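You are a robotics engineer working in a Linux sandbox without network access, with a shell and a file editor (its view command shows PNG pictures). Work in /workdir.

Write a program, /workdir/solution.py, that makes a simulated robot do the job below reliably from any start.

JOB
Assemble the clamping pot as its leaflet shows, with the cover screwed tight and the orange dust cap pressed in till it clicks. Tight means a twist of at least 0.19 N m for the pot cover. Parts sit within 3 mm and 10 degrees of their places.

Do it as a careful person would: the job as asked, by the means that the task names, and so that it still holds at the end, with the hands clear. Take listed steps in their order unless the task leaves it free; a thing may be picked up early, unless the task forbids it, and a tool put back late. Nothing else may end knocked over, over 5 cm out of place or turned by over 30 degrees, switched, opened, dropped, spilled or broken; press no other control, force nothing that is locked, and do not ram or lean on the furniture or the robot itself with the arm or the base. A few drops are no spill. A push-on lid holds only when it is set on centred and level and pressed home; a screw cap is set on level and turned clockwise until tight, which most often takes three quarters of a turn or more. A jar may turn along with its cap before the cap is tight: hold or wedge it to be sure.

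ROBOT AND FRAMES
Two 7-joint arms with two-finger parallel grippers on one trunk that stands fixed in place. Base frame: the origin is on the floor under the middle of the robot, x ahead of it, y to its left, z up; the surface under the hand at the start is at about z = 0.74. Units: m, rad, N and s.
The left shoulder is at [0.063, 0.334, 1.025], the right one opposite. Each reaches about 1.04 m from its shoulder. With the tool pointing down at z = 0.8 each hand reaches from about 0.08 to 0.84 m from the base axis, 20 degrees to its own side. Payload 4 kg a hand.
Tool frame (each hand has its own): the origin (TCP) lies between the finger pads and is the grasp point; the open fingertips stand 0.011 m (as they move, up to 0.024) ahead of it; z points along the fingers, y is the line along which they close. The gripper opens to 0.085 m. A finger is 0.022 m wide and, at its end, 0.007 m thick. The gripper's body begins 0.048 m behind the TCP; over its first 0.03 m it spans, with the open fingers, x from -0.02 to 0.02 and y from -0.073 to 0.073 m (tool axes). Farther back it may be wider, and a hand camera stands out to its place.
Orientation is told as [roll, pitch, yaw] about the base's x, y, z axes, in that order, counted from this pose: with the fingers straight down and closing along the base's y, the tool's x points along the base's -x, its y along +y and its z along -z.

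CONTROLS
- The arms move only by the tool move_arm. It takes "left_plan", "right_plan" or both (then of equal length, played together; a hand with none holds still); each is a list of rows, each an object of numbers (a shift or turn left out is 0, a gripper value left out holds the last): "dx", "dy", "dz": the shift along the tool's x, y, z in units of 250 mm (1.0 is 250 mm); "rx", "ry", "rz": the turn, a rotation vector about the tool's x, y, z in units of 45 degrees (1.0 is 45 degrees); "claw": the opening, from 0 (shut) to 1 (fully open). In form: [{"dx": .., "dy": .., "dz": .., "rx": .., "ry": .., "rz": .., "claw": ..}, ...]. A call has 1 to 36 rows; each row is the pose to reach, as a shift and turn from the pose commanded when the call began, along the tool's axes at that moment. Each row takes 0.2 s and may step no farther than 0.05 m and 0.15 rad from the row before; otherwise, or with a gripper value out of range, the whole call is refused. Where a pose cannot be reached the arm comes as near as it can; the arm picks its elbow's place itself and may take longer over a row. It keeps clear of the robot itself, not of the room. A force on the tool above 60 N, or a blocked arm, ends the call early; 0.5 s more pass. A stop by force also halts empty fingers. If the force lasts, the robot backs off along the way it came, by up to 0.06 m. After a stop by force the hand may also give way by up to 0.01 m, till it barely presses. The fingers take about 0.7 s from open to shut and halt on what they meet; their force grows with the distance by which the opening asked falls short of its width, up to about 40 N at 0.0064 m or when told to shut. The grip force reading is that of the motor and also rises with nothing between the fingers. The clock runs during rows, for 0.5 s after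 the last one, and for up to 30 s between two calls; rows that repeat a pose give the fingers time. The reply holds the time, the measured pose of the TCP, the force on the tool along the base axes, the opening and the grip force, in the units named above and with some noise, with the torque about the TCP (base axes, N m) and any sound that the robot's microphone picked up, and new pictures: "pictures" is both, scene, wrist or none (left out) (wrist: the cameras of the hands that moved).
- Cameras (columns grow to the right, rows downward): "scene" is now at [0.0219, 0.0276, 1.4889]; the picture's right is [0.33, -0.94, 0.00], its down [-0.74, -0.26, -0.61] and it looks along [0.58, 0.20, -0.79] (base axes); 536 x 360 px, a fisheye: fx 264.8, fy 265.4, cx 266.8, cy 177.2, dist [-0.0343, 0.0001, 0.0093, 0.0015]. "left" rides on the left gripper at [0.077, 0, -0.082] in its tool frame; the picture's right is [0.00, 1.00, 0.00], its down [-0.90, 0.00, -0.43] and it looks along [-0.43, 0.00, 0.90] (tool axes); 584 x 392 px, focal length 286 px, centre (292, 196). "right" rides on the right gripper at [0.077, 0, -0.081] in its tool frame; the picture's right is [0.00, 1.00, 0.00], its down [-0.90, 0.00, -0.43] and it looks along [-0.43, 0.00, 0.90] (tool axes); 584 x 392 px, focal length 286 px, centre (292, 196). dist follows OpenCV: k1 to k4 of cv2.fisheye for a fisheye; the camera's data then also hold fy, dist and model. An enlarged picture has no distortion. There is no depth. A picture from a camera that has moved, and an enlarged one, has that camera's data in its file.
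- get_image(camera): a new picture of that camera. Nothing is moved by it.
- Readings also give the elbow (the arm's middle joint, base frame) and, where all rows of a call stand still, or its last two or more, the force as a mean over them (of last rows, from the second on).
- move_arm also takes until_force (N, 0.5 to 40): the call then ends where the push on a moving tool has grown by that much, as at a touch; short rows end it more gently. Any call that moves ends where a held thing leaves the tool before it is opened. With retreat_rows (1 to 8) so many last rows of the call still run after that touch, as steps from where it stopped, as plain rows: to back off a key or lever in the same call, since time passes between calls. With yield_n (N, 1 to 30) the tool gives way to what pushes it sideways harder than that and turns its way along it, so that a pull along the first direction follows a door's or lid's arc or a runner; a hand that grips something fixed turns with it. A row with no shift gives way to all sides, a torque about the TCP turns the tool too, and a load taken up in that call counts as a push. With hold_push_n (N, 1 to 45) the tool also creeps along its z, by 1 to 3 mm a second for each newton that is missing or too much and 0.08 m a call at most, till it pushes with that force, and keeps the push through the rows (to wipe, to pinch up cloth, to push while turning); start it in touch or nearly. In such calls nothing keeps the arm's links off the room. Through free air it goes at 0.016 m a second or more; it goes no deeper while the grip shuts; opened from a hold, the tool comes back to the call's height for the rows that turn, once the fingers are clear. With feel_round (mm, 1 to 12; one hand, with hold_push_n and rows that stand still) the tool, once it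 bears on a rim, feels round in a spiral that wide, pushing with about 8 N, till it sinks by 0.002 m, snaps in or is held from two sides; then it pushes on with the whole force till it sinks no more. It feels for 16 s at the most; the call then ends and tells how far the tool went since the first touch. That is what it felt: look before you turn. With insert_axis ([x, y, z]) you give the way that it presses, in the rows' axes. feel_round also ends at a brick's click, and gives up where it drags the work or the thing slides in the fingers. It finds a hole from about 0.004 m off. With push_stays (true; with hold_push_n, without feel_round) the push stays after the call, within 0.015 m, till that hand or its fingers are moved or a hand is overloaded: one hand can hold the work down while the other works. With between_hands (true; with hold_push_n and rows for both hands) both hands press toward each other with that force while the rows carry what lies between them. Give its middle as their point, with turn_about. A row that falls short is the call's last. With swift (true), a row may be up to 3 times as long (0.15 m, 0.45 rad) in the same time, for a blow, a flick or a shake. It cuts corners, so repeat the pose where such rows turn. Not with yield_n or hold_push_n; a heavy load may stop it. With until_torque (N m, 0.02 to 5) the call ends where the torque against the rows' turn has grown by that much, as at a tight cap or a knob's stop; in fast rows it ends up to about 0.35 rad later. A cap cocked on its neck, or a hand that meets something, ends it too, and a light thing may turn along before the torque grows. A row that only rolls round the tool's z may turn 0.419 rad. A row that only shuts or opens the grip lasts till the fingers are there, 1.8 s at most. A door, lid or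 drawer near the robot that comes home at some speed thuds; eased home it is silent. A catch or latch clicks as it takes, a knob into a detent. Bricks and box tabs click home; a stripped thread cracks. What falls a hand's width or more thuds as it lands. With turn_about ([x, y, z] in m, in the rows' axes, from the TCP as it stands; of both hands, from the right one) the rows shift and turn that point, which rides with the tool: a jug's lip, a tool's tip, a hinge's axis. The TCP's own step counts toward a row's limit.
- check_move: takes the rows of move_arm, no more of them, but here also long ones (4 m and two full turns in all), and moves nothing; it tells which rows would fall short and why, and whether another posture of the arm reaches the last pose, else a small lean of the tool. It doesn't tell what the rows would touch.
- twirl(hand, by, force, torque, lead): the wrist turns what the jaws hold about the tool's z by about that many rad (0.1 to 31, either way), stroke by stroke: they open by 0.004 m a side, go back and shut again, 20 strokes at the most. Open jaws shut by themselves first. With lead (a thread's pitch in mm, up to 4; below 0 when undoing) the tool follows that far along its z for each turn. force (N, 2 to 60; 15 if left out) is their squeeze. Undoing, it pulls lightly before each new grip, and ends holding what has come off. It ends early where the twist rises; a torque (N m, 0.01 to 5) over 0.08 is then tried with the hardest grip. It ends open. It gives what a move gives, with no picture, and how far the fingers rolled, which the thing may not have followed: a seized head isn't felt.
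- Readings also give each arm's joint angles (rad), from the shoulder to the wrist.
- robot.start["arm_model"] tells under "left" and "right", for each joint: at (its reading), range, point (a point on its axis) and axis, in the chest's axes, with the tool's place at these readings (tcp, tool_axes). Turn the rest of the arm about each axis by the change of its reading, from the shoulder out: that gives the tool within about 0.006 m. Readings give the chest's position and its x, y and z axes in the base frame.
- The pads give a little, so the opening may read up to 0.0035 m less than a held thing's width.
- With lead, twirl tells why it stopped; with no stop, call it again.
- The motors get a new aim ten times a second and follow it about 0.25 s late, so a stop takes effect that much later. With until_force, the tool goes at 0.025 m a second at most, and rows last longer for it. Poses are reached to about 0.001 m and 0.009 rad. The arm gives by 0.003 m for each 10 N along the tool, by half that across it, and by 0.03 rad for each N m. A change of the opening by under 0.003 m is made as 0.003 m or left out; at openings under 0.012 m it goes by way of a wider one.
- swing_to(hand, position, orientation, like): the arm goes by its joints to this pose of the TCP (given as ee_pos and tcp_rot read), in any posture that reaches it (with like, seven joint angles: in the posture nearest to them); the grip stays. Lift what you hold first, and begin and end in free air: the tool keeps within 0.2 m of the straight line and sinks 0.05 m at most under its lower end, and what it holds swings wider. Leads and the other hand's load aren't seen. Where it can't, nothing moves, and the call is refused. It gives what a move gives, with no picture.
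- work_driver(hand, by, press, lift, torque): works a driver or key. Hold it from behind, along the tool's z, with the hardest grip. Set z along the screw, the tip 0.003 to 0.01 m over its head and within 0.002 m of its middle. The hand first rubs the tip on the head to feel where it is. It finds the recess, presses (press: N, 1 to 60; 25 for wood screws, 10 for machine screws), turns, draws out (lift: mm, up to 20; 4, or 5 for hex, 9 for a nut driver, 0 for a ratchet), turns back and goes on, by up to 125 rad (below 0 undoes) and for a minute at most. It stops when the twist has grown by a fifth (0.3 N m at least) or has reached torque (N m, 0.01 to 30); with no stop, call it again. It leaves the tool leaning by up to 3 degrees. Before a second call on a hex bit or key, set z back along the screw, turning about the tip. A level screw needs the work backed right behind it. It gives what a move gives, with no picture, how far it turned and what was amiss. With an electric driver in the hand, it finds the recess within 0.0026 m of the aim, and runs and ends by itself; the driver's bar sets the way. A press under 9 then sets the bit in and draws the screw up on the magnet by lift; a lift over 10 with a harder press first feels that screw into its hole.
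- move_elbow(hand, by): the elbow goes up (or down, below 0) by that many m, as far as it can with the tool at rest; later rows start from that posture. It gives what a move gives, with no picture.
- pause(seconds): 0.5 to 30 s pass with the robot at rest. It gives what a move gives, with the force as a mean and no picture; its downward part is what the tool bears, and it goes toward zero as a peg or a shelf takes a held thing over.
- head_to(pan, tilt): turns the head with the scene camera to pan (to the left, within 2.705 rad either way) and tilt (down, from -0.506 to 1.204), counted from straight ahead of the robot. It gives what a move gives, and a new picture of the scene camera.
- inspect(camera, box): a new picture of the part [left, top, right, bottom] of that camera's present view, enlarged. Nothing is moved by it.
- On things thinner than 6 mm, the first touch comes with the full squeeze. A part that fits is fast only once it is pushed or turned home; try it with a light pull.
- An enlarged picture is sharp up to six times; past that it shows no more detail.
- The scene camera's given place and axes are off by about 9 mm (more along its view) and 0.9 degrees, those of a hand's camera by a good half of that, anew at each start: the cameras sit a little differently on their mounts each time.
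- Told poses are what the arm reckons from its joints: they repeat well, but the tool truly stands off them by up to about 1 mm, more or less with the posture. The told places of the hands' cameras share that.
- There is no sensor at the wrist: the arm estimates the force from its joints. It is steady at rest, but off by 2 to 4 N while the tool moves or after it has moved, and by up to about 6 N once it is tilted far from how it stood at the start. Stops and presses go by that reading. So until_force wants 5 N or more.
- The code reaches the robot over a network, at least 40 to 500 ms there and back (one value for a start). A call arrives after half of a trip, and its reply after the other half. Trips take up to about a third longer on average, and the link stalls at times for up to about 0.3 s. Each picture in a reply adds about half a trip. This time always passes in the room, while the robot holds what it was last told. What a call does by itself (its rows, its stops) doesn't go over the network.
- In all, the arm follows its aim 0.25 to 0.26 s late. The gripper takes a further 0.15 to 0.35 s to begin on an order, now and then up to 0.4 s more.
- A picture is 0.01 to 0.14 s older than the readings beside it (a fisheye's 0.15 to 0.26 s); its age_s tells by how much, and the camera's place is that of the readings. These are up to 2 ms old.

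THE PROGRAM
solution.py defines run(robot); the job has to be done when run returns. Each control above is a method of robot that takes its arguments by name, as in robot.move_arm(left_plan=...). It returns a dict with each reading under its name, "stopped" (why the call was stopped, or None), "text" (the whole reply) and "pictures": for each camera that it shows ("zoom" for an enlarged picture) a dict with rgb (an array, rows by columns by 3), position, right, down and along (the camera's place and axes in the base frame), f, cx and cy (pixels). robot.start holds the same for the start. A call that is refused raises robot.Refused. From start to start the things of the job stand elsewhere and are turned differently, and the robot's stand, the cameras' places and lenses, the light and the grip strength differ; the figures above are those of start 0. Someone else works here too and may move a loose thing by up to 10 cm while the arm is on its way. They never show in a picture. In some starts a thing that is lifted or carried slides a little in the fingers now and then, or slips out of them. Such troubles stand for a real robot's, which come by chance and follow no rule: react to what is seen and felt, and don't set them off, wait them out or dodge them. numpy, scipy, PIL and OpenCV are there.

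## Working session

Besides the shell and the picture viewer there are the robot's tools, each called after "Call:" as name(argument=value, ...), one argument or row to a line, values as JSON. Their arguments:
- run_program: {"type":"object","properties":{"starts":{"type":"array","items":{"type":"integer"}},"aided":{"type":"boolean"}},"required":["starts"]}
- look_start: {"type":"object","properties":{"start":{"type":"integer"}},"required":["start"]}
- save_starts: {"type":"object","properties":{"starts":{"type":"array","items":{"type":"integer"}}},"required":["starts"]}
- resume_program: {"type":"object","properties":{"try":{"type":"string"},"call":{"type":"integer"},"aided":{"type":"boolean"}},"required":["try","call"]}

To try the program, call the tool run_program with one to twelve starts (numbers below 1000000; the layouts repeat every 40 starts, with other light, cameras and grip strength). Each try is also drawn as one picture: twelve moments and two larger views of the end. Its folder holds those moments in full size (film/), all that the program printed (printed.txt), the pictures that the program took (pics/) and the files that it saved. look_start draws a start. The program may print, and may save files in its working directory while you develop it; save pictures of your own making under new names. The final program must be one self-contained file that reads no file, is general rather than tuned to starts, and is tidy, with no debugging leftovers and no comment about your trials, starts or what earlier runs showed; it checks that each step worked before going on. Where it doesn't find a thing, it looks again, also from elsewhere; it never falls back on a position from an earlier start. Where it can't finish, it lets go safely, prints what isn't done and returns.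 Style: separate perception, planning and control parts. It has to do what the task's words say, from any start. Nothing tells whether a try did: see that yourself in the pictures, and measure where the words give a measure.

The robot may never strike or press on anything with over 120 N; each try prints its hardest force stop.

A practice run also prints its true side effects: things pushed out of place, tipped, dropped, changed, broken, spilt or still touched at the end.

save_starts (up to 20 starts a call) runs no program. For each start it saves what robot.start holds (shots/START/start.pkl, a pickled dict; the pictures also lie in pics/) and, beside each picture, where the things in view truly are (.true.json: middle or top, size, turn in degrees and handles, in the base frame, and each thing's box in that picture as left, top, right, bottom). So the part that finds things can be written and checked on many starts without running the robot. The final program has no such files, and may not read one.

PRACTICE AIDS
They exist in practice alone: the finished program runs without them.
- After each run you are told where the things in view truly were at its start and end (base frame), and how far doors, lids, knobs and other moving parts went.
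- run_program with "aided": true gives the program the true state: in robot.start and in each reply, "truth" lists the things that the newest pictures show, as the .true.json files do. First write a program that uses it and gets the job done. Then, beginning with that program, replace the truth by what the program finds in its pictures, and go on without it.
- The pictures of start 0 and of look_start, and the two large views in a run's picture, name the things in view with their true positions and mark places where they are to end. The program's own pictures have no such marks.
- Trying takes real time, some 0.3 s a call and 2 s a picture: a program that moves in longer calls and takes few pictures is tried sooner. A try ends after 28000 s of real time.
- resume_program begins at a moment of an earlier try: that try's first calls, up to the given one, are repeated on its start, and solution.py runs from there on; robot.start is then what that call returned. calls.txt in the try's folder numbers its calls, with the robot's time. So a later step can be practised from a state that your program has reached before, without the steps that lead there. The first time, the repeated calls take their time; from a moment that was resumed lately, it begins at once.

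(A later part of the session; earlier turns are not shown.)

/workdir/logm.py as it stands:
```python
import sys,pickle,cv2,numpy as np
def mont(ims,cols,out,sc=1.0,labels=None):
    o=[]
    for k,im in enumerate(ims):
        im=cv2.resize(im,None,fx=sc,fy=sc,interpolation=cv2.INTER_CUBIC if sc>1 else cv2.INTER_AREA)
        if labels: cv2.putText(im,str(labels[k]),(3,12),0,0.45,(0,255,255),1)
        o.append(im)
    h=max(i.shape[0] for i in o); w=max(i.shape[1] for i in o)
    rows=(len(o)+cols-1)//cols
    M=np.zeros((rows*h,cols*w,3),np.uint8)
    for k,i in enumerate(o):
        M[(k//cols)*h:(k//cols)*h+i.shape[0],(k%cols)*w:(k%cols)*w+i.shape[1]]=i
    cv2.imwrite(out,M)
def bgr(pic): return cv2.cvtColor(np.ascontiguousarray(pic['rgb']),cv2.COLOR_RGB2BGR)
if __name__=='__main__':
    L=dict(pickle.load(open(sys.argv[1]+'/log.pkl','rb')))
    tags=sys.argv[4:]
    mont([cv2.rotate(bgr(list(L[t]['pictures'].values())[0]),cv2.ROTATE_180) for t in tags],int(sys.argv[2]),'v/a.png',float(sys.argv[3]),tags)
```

```bash
cd /workdir; ls; ls dev src; cat src/10_geometry.py; cat dev/arm0.py
```

```text
cal_r0.pkl
dev
dist.py
fit1.py
fitlib.py
lib2.py
lib_explore.py
logm.py
mont.py
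pics
runs
shots
solution.py
src
start0
v
dev:
arm0.py
collect.py
imports.py
show.py

src:
10_geometry.py
# ======================================================================================
# Geometry
# ======================================================================================

UP = np.array([0.0, 0.0, 1.0])
POINTING_DOWN = np.diag([-1.0, 1.0, -1.0])


def turn(vector):
    """Rotation matrix of a rotation vector."""
    return cv2.Rodrigues(np.array(vector, float))[0]


def wrap(angle, period=2 * np.pi):
    return (angle + period / 2) % period - period / 2


def unit(vector):
    return np.asarray(vector, float) / (np.linalg.norm(vector, axis=-1, keepdims=True) + 1e-12)


def heading(angle):
    return np.array([np.cos(angle), np.sin(angle), 0.0])


def bearing(vector):
    return float(np.arctan2(vector[1], vector[0]))


def gap(a, b):
    """Distance of two points as seen from above."""
    return float(np.hypot(a[0] - b[0], a[1] - b[1]))


def arc_between(a, b):
    """Rotation vector of the shortest turn from direction a to direction b."""
    across = np.cross(a, b)
    return unit(across) * np.arctan2(np.linalg.norm(across), np.dot(a, b))


def attitude(yaw, pitch=0.0):
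    """Tool axes; the camera looks towards `yaw`, and a positive pitch lifts its side."""
    return turn([0, 0, yaw]) @ turn([0, pitch, 0]) @ POINTING_DOWN


def lean_and_yaw(axes):
    """Splits tool axes into a lean from the vertical (rotation vector) and a yaw."""
    lean = arc_between(-UP, axes[:, 2])
    return lean, bearing((turn(-lean) @ axes @ POINTING_DOWN)[:, 0])


class Pose:
    """A rigid placement: origin p and axes R."""

    def __init__(self, p=(0.0, 0.0, 0.0), R=None):
        self.p = np.array(p, float)
        self.R = np.eye(3) if R is None else np.array(R, float)

    def __matmul__(self, other):
        return Pose(self.p + self.R @ other.p, self.R @ other.R)

    def inverse(self):
        return Pose(-self.R.T @ self.p, self.R.T)

    def apply(self, points):
        return np.asarray(points, float) @ self.R.T + self.p

    def local(self, points):
        return (np.asarray(points, float) - self.p) @ self.R

    def shifted(self, by):
        return Pose(self.p + by, self.R)

    def raised(self, by):
        return self.shifted(UP * by)

    def at_height(self, z):
        return self.raised(z - self.p[2])

    @property
    def axis(self):
        return self.R[:, 2]

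    @property
    def yaw(self):
        return bearing(self.R[:, 0])

    @property
    def tilt(self):
        """Angle between the z axis and the vertical, whichever way it points."""
        return float(np.arccos(min(1.0, abs(self.R[2, 2]))))


UPPER_ARM, FOREARM, WRIST_TO_TCP = 0.4208, 0.3143, 0.3095

def tip_ahead(width):
    """How far the fingertips stand ahead of the TCP at this opening."""
    return 0.05715 * np.sqrt(1 - ((width / 2 - 0.0055) / 0.05715) ** 2) - 0.0326

class Reach:
    def __init__(self, shoulder):
        self.shoulder = np.array(shoulder, float)
    def posture(self, pose):
        span = pose.p - WRIST_TO_TCP * pose.axis - self.shoulder
        stretch = float(np.linalg.norm(span))
        d = min(stretch, UPPER_ARM + FOREARM - 1e-4)
        droop = np.arccos(np.clip((d * d + FOREARM ** 2 - UPPER_ARM ** 2) / (2 * d * FOREARM), -1, 1))
        slope = np.arcsin(span[2] / stretch) - droop
        forearm = np.cos(slope) * heading(bearing(span)) + np.sin(slope) * UP
        hinge = unit(np.cross(forearm, pose.axis))
        level = heading(bearing(span) + np.pi / 2)
        swivel = np.arctan2(np.cross(level, hinge) @ forearm, level @ hinge)
        bend = np.arccos(np.clip(forearm @ pose.axis, -1, 1))
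        roll = np.arctan2(np.cross(pose.R[:, 1], -hinge) @ pose.axis, -pose.R[:, 1] @ hinge)
        return stretch, swivel, bend, roll
    def azimuth(self, point):
        return bearing(point - self.shoulder)

class Arm:
    def __init__(self, robot, side):
        self.robot, self.side = robot, side
        self.reading = robot.start
        self.aim = self.pose
        model = robot.start['arm_model'][side]
        chest = Pose(robot.start['chest position'], np.array(robot.start['chest axes']).T)
        self.reach = Reach(chest.apply(model['point'][1]))
        self.roll_sign = 1.0 if side == 'right' else -1.0
        pic=robot.start['pictures'][side]; self.f=pic['f']
        self.mount = self.pose.inverse() @ Pose(pic['position'], np.array([pic['right'],pic['down'],pic['along']]).T)
    def read(self, name):
        return self.reading[f'{self.side}_{name}']
    @property
    def pose(self):
        return Pose(self.read('ee_pos'), Rotation.from_euler('xyz', self.read('tcp_rot')).as_matrix() @ POINTING_DOWN)
    def way(self, start, goal, step):
        lean0, yaw0 = lean_and_yaw(start.R)
        lean1, yaw1 = lean_and_yaw(goal.R)
        def line(spin):
            count = int(max(1, np.ceil(np.linalg.norm(goal.p - start.p) / step), np.ceil((abs(spin) + np.linalg.norm(lean1 - lean0)) / 0.14)))
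            return [Pose(start.p + (goal.p - start.p) * k, turn(lean0 + (lean1 - lean0) * k) @ attitude(yaw0 + spin * k)) for k in np.arange(1, count + 1) / count]
        spin = wrap(yaw1 - yaw0)
        poses = line(spin)
        if abs(spin) > 0.3:
            now = self.roll_sign * self.read('joint angles')[6]
            roll = np.unwrap([now] + [self.reach.posture(p)[3] for p in [start] + poses])[-1]
            poses = line(spin + wrap(roll) - roll)
        return poses
    def play(self, poses, width=None, **options):
        while poses:
            rows = []
            for pose in poses[:36]:
                step = self.aim.inverse() @ pose
                vector = Rotation.from_matrix(step.R).as_rotvec()
                if np.linalg.norm(vector) > 2.9: break
                row = dict(zip(('dx', 'dy', 'dz', 'rx', 'ry', 'rz'), np.r_[step.p / 0.25, vector / (np.pi / 4)].tolist()))
                if width is not None: row['claw'] = float(np.clip(width / 0.085, 0, 1))
                rows.append(row)
            self.reading = self.robot.move_arm(**{f'{self.side}_plan': rows}, **options)
            self.aim, poses = poses[len(rows) - 1], poses[len(rows):]
            if self.reading['stopped']:
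                self.aim = self.pose
                return False
            off = self.aim.inverse() @ self.pose
            if np.linalg.norm(off.p) > 0.004 or np.trace(off.R) < 3 - 0.03 ** 2:
                print('SHORT', self.side, off.p, self.read('joint angles'))
                self.aim = self.pose
                return False
        return True
    def go(self, goal, step=0.045, width=None, **options):
        return self.play(self.way(self.aim, goal, step), width, **options)
```

```bash
cd /workdir; cat dev/collect.py; cat fitlib.py; cat fit1.py; cat dev/show.py; cat dev/imports.py
```

```text
import pickle
LOG=[]
def zoom(A,P,field,tag):
    cam=A.pose@A.mount; d=cam.local(P); u=292+A.f*d[0]/d[2]; v=196+A.f*d[1]/d[2]
    w=float(np.clip(field/2*A.f/d[2],49,292)); h=w*392/584
    u=np.clip(u,w,584-w); v=np.clip(v,h,392-h)
    o=A.robot.inspect(camera=A.side,box=[int(u-w),int(v-h),int(u+w),int(v+h)])
    LOG.append((tag,dict(side=A.side,pic=o['pictures']['zoom'],truth=o.get('truth'),reading={k:v for k,v in A.reading.items() if k.startswith(A.side)})))
    return o
def look(A,P,dist,twist,slant,field,tag,pitch=0.):
    P=np.array(P,float); az=A.reach.azimuth(P)
    for lean in np.arange(0,0.8,0.05):
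        R=turn(-lean*heading(az+np.pi/2))@attitude(az+np.pi+twist,pitch)
        ray=R@np.array([-np.sin(slant),0,np.cos(slant)])
        pose=Pose(P-dist*ray-R@A.mount.p,R)
        if A.reach.posture(pose)[0]<0.71: break
    A.go(pose); return zoom(A,P,field,tag)
def run(robot):
    L=Arm(robot,'left'); R=Arm(robot,'right'); park={}
    for A,s in((L,1),(R,-1)):
        p=np.array([0.33,0.56*s,1.02]); park[A]=Pose(p,attitude(A.reach.azimuth(p)+np.pi)); A.go(park[A],width=0.085)
    o=robot.head_to(pan=-0.1,tilt=0.85); T=robot.start['truth']
    LOG.append(('scene',dict(pic=o['pictures']['scene'],truth=T)))
    B=np.array([t['centre'] for t in T if t['name']=='clamping pot base'][0]); B[2]=0.77
    for A,s in((R,-1),(L,1)):
        A.go(Pose([0.45,B[1]+0.05*s,1.0],attitude(A.reach.azimuth(B)+np.pi)))
        for k,(d,tw,sl) in enumerate([(0.28,0,0.3),(0.19,-1.9,0.45),(0.19,0,0.45),(0.19,1.9,0.45)]):
            look(A,B,d,tw,sl,0.24,f'cal{k}')
        things={(t['name'],tuple(t['centre'])):t for t in T}
        for k,(dx,dy) in enumerate([(0.07,0.22),(-0.09,0.22)]):
            P=np.array([B[0]+dx,B[1]+dy*s*(1 if s>0 else 0.9),0.75])
            o=look(A,P,0.36,wrap(-A.reach.azimuth(P)),0.25,0.40,f'survey{k}',pitch=0.25)
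            for t in o.get('truth',[]):
                if 'centre' in t and all(gap(t['centre'],c)>0.004 for n,c in things): things[(t['name'],tuple(t['centre']))]=t
        names=['pot cover','dust cap'] if s<0 else ['die spring','pot piston','ball cage','steel ball']
        for k,t in enumerate(t for t in things.values() if t['name'] in names):
            P=np.array(t['centre']); big=t['size'][0]>0.04
            tw=((k*37+int(P[0]*1000))%7-3)*0.3
            look(A,P,0.21,tw,0.1,0.17,f"top:{t['name']}:{k}",pitch=0.1); LOG[-1][1]['target']=t
            look(A,P,0.2 if t['name']=='pot cover' else 0.165,tw,0.47,0.15 if big else 0.07,f"hover:{t['name']}:{k}"); LOG[-1][1]['target']=t
        A.go(A.aim.at_height(0.93)); A.go(park[A])
    pickle.dump(LOG,open('log.pkl','wb'))
import numpy as np, cv2, pickle
from scipy.spatial.transform import Rotation as Rot
from scipy.optimize import least_squares
from scipy.ndimage import map_coordinates
from logm import mont,bgr
R0=np.diag([-1.,1,-1])
def rot_of(rpy): return Rot.from_euler('xyz', rpy).as_matrix() @ R0
def ortho(M):
    u,_,vt=np.linalg.svd(M); return u@vt
class View:
    def __init__(s,pic):
        s.pic=pic; s.c0=np.array(pic['position']); s.C0=ortho(np.array([pic['right'],pic['down'],pic['along']]).T)
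        s.f=pic['f']; s.k=np.array([pic['cx'],pic['cy']]); s.img=cv2.GaussianBlur(np.sqrt(pic['rgb'].astype(np.float32))*16,(0,0),0.8)
        s.set(np.zeros(6))
    def set(s,e):
        s.c=s.c0+s.C0@e[:3]; s.C=s.C0@cv2.Rodrigues(np.array(e[3:6],float))[0]
    def proj(s,P):
        d=(P-s.c)@s.C; return d[...,:2]/d[...,2:]*s.f+s.k-0.5
    def hit(s,uv,z):
        d=np.concatenate([(np.asarray(uv,float)+0.5-s.k)/s.f,np.ones(np.shape(uv)[:-1]+(1,))],-1)@s.C.T
        return s.c+d*((z-s.c[2])/d[...,2:])
    def edges(s,P,T,reach,minc=2.0):
        uv=s.proj(P); t=s.proj(P+1e-4*T)-uv; t/=np.linalg.norm(t,axis=1)[:,None]+1e-12
        n=np.stack([-t[:,1],t[:,0]],1); o=np.arange(-reach-1,reach+1.01,0.5)
        prof=0
        for a in(-1.5,0,1.5):
            q=(uv[:,None]+n[:,None]*o[None,:,None]+a*t[:,None]).astype(np.float32)
            prof=prof+cv2.remap(s.img,q[...,0],q[...,1],cv2.INTER_LINEAR,borderMode=cv2.BORDER_REPLICATE)/3
        g=np.linalg.norm(prof[:,2:]-prof[:,:-2],axis=2); o=o[1:-1]
        i=np.argmax(g[:,1:-1]*np.exp(-0.5*(o[1:-1]/reach)**2),1)+1; r=np.arange(len(P))
        a,b,c=g[r,i-1],g[r,i],g[r,i+1]
        ok=(b>=a)&(b>=c)&(b>minc)&(uv>3).all(1)&(uv[:,0]<s.img.shape[1]-4)&(uv[:,1]<s.img.shape[0]-4)
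        d=o[i]+0.5*np.clip(0.5*(a-c)/np.minimum(a-2*b+c,-1e-6),-1,1)
        return uv+n*d[:,None],n,ok,b
def circ(c,r,n=48,a0=0,a1=2*np.pi):
    a=a0+(np.arange(n)+.5)*(a1-a0)/n
    return np.array(c)+r*np.stack([np.cos(a),np.sin(a),0*a],1), np.stack([-np.sin(a),np.cos(a),0*a],1)
def line(a,b,n=30):
    a=np.array(a,float);b=np.array(b,float)
    return a+(b-a)*np.linspace(.05,.95,n)[:,None], np.tile((b-a)/np.linalg.norm(b-a),(n,1))
def draw(v,P,sc=2,col=(0,0,255),im=None):
    if im is None: im=cv2.resize(bgr(v.pic),None,fx=sc,fy=sc,interpolation=cv2.INTER_CUBIC)
    for u in (v.proj(P)+0.5)*sc-0.5:
        cv2.circle(im,(int(u[0]*16),int(u[1]*16)),12,col,-1,cv2.LINE_AA,4)
    return im
from fitlib import *
L=dict(pickle.load(open('runs/005_start0/log.pkl','rb')))
V=[View(L[f'base{k}']['pictures']['zoom']) for k in range(10)]
# params: e(6), x,y,yaw, half, zplate, rboss, zboss, rpock, dpock, rpost, zpost, rhole,dhole
names='x y yaw half zpl rboss zboss rpock dpock rpost zpost rhole dhole'.split()
x=np.r_[np.zeros(6),.65,.02,0,.055,.758,.031,.770,.0068,.0145,.006,.796,.004,.044]
def model(m,v):
    X,Y,yaw,h,zp,rb,zb,rp,dp,rq,zq,rh,dh=m
    Rz=Rot.from_euler('z',yaw).as_matrix(); c=Rz.T@(v.c0-[X,Y,0]); az=np.arctan2(c[1],c[0])
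    out=[]
    for k in range(4):
        Q=Rot.from_euler('z',k*np.pi/2).as_matrix()
        near=(Q.T@c)[0]>0.055
        z=0.748 if near else zp
        P,T=line([h,-h,z],[h,h,z]); out.append((P@Q.T,T@Q.T))
        out.append(circ(Q@[dp,dp,zb],rp,24))
        if k%2: out.append(circ(Q@[dh,dh,zp],rh,12))
    out.append(circ([0,0,zb],rb,80)); out.append(circ([0,0,zq],rq,24))
    P=np.vstack([o[0] for o in out]);T=np.vstack([o[1] for o in out])
    return P@Rz.T+[X,Y,0],T@Rz.T
for reach in [20,14,10,6,4,3,2,2,2]:
    obs=[]
    for v in V:
        v.set(x[:6]); P,T=model(x[6:],v); obs.append(v.edges(P,T,reach))
    free=np.arange(9) if reach>7 else np.arange(len(x))
    def res(y):
        z=x.copy(); z[free]=y; r=[]
        for v,(q,n,ok,b) in zip(V,obs):
            v.set(z[:6]); r.append(((v.proj(model(z[6:],v)[0])-q)*n).sum(1)[ok])
        return np.concatenate(r)
    s=least_squares(res,x[free],loss='cauchy',f_scale=reach/4,x_scale=1e-3,max_nfev=15); x[free]=s.x
    print(reach,np.median(abs(s.fun)),np.round(x[:6]*1000,2))
print(dict(zip(names,np.round(x[6:]*1000,2).tolist())))
ims=[]
for v in V:
    v.set(x[:6]); m=x[6:].copy(); 
    for reach in [3,2,2]:
        q,n,ok,b=v.edges(*model(m,v),reach)
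        def res(y):
            return ((v.proj(model(m,v)[0]+y)-q)*n).sum(1)[ok]
        s=least_squares(res,np.zeros(3),loss='cauchy',f_scale=.5,x_scale=1e-3)
    print(np.round(s.x*1000,2),np.median(abs(s.fun)))
    ims.append(draw(v,model(m,v)[0]+s.x)[:,150:-150])
mont([ims[i] for i in (0,1,3,7)],2,'v/a.png')
pickle.dump(x,open('cal_r0.pkl','wb'))
import sys,pickle,re; sys.path.insert(0,'/workdir')
from logm import *
L=pickle.load(open(sys.argv[1]+'/log.pkl','rb'))
sel=[(t,o) for t,o in L if re.search(sys.argv[4],t)]
mont([bgr(o['pic']) for t,o in sel],int(sys.argv[2]),'/workdir/v/a.png',float(sys.argv[3]),[t for t,o in sel])
import cv2
import numpy as np
from scipy.spatial.transform import Rotation
```

```bash
cd /workdir; python dev/show.py runs/011_start4 3 0.9 'scene|survey|cal0|cal1' ; cat logm.py
```

```text
import sys,pickle,cv2,numpy as np
def mont(ims,cols,out,sc=1.0,labels=None):
    o=[]
    for k,im in enumerate(ims):
        im=cv2.resize(im,None,fx=sc,fy=sc,interpolation=cv2.INTER_CUBIC if sc>1 else cv2.INTER_AREA)
        if labels: cv2.putText(im,str(labels[k]),(3,12),0,0.45,(0,255,255),1)
        o.append(im)
    h=max(i.shape[0] for i in o); w=max(i.shape[1] for i in o)
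    rows=(len(o)+cols-1)//cols
    M=np.zeros((rows*h,cols*w,3),np.uint8)
    for k,i in enumerate(o):
        M[(k//cols)*h:(k//cols)*h+i.shape[0],(k%cols)*w:(k%cols)*w+i.shape[1]]=i
    cv2.imwrite(out,M)
def bgr(pic): return cv2.cvtColor(np.ascontiguousarray(pic['rgb']),cv2.COLOR_RGB2BGR)
if __name__=='__main__':
    L=dict(pickle.load(open(sys.argv[1]+'/log.pkl','rb')))
    tags=sys.argv[4:]
    mont([cv2.rotate(bgr(list(L[t]['pictures'].values())[0]),cv2.ROTATE_180) for t in tags],int(sys.argv[2]),'v/a.png',float(sys.argv[3]),tags)
```

View /workdir/v/a.png

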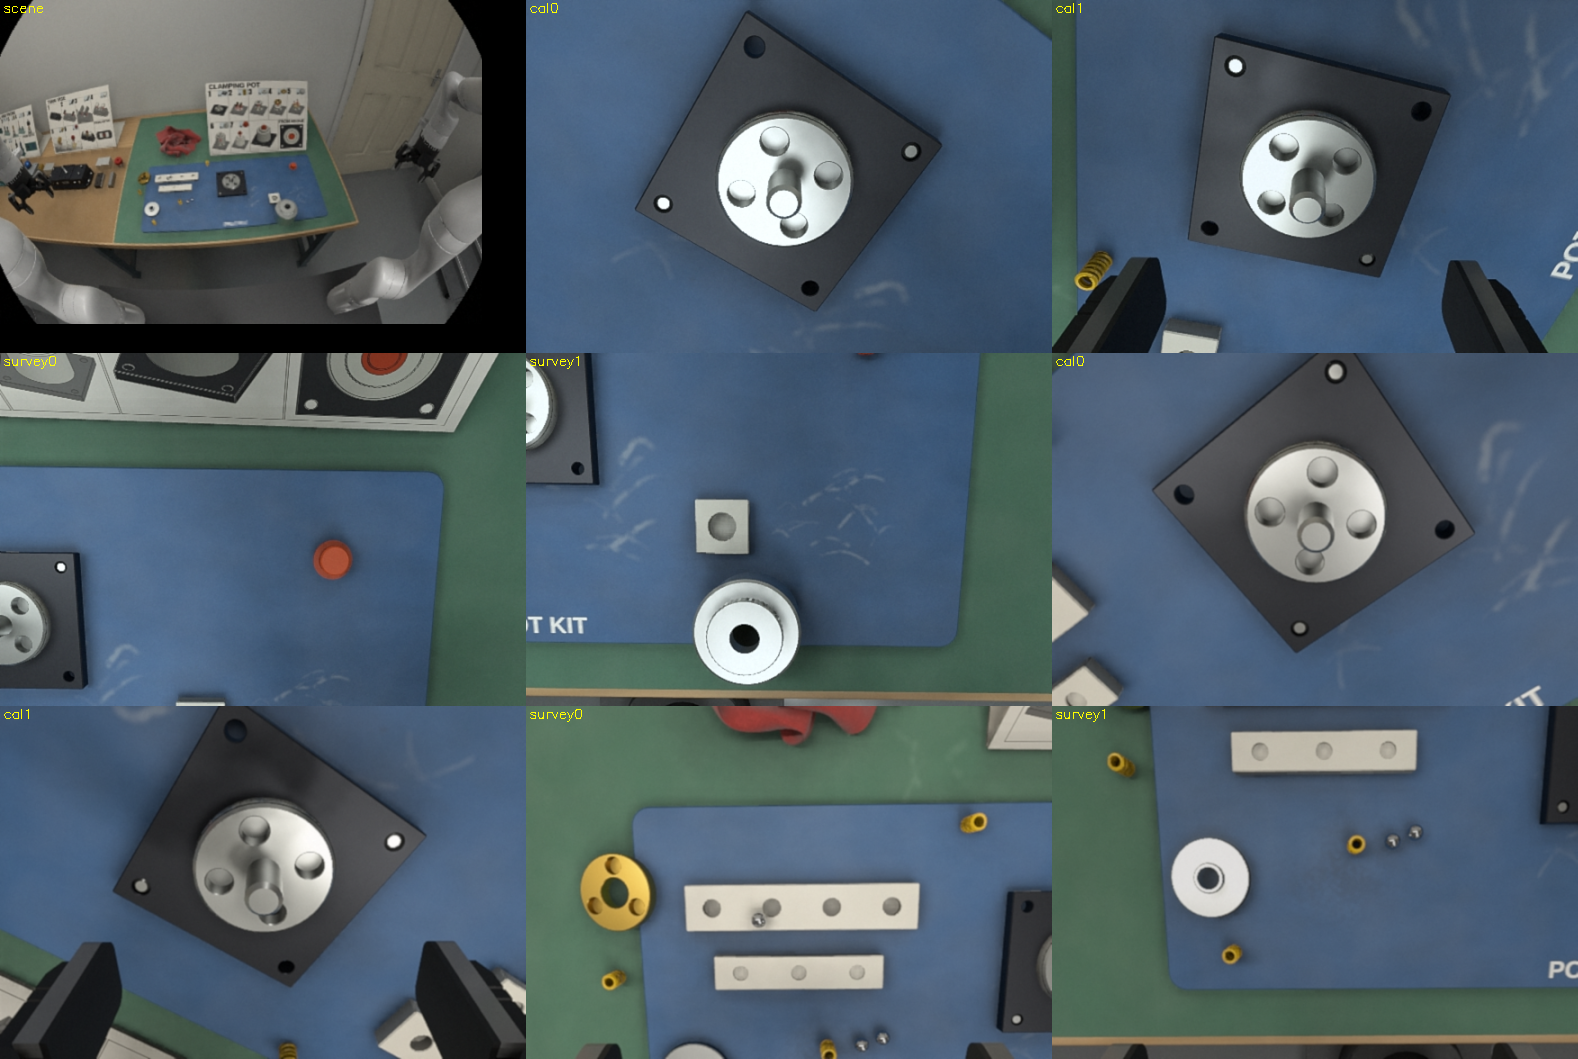

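```bash
cd /workdir; python dev/show.py runs/011_start4 5 0.62 'top|hover'
```

```text
(no output)
```

View /workdir/v/a.png

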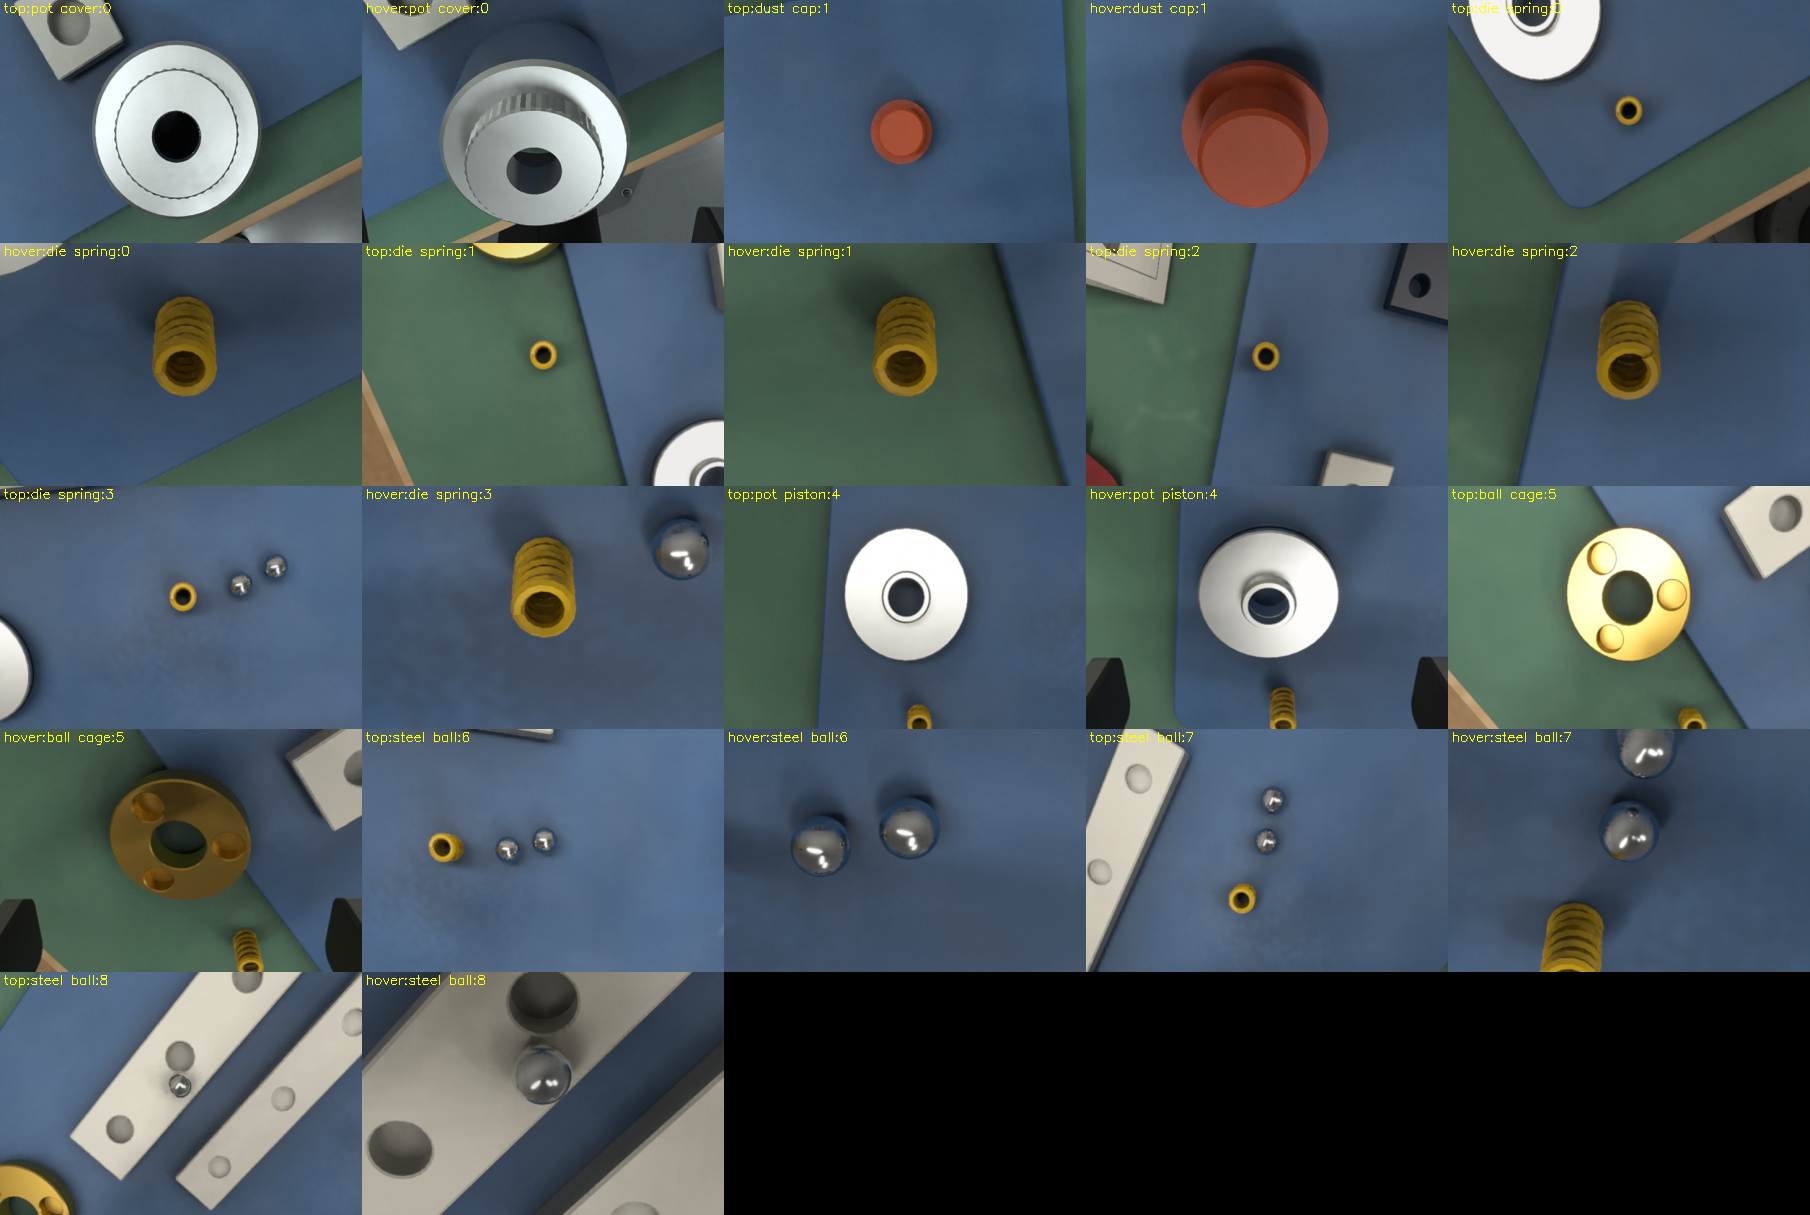

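```bash
cd /workdir; cat > dev/data.py <<'E'
import sys,pickle,glob,re,os; sys.path.insert(0,'/workdir')
from logm import *
RUNS={int(re.search(r'start(\d+)',d).group(1)):d for d in glob.glob('/workdir/runs/01[01]_start*') if os.path.exists(d+'/log.pkl')}
def log(s): return pickle.load(open(RUNS[s]+'/log.pkl','rb'))
E
cat > /tmp/a.py <<'E'
import sys; sys.path.insert(0,'/workdir/dev')
from data import *
ims=[];lab=[]
for s in sorted(RUNS):
    for t,o in log(s):
        if 'steel ball' in t:
            im=bgr(o['pic']); h=32 if t.startswith('top') else 80
            ims.append(cv2.resize(im[196-h:196+h,292-h:292+h],(112,112),interpolation=cv2.INTER_CUBIC)); lab.append(f'{s}{t[0]}')
mont(ims,14,'v/a.png',1,lab)
o=log(4)[0][1]; print({k:v for k,v in o['pic'].items() if k!='rgb'})
for s in range(20):
    st=pickle.load(open(f'shots/{s}/start.pkl','rb'))
    import json
    T=json.load(open(glob.glob(f'shots/{s}/**/*scene*.true.json',recursive=True)[0]))
    T=T if isinstance(T,list) else T['things']
    B=np.array([t['centre'] for t in T if t['name']=='clamping pot base'][0])
    if s in(0,1): print([(t['name'],np.round(np.array(t.get('centre',t.get('top')))-[B[0],B[1],0],2).tolist(),np.round(t['size'],2).tolist()) for t in T if t['name'] not in('die spring','steel ball')])
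E
python /tmp/a.py
```

```text
{'position': array([ 0.0301, -0.0088,  1.4939]), 'right': array([-0.1013, -0.9949,  0.    ]), 'down': array([-0.7481,  0.0762, -0.6592]), 'along': array([ 0.6558, -0.0668, -0.7519]), 'f': 264.8, 'cx': 266.8, 'cy': 177.2, 'fy': 265.4, 'dist': array([-0.0343,  0.0001,  0.0093,  0.0015]), 'model': 'fisheye', 'age_s': 0.186}
[('pot piston', [-0.07, 0.15, 0.76], [0.06, 0.06, 0.02]), ('ball cage', [0.09, 0.11, 0.75], [0.06, 0.06, 0.01]), ('pot cover', [-0.02, -0.22, 0.78], [0.08, 0.08, 0.07]), ('dust cap', [-0.13, -0.18, 0.76], [0.03, 0.03, 0.02]), ('pot kit board', [-0.03, 0.0, 0.75], [0.68, 0.3, 0.02]), ('clamping pot base', [0.0, 0.0, 0.77], [0.11, 0.11, 0.05]), ('sliding jaw', [0.06, 0.51, 0.75], [0.02, 0.07, 0.02]), ('fixed jaw', [0.06, 0.57, 0.75], [0.04, 0.07, 0.02])]
[('pot piston', [0.09, 0.19, 0.76], [0.06, 0.06, 0.02]), ('ball cage', [-0.05, 0.11, 0.75], [0.06, 0.06, 0.01]), ('pot cover', [-0.17, -0.17, 0.78], [0.08, 0.08, 0.07]), ('dust cap', [-0.05, -0.13, 0.76], [0.03, 0.03, 0.02]), ('clamping pot base', [0.0, 0.0, 0.77], [0.11, 0.11, 0.05]), ('pot kit board', [-0.03, 0.0, 0.75], [0.68, 0.3, 0.02])]
```

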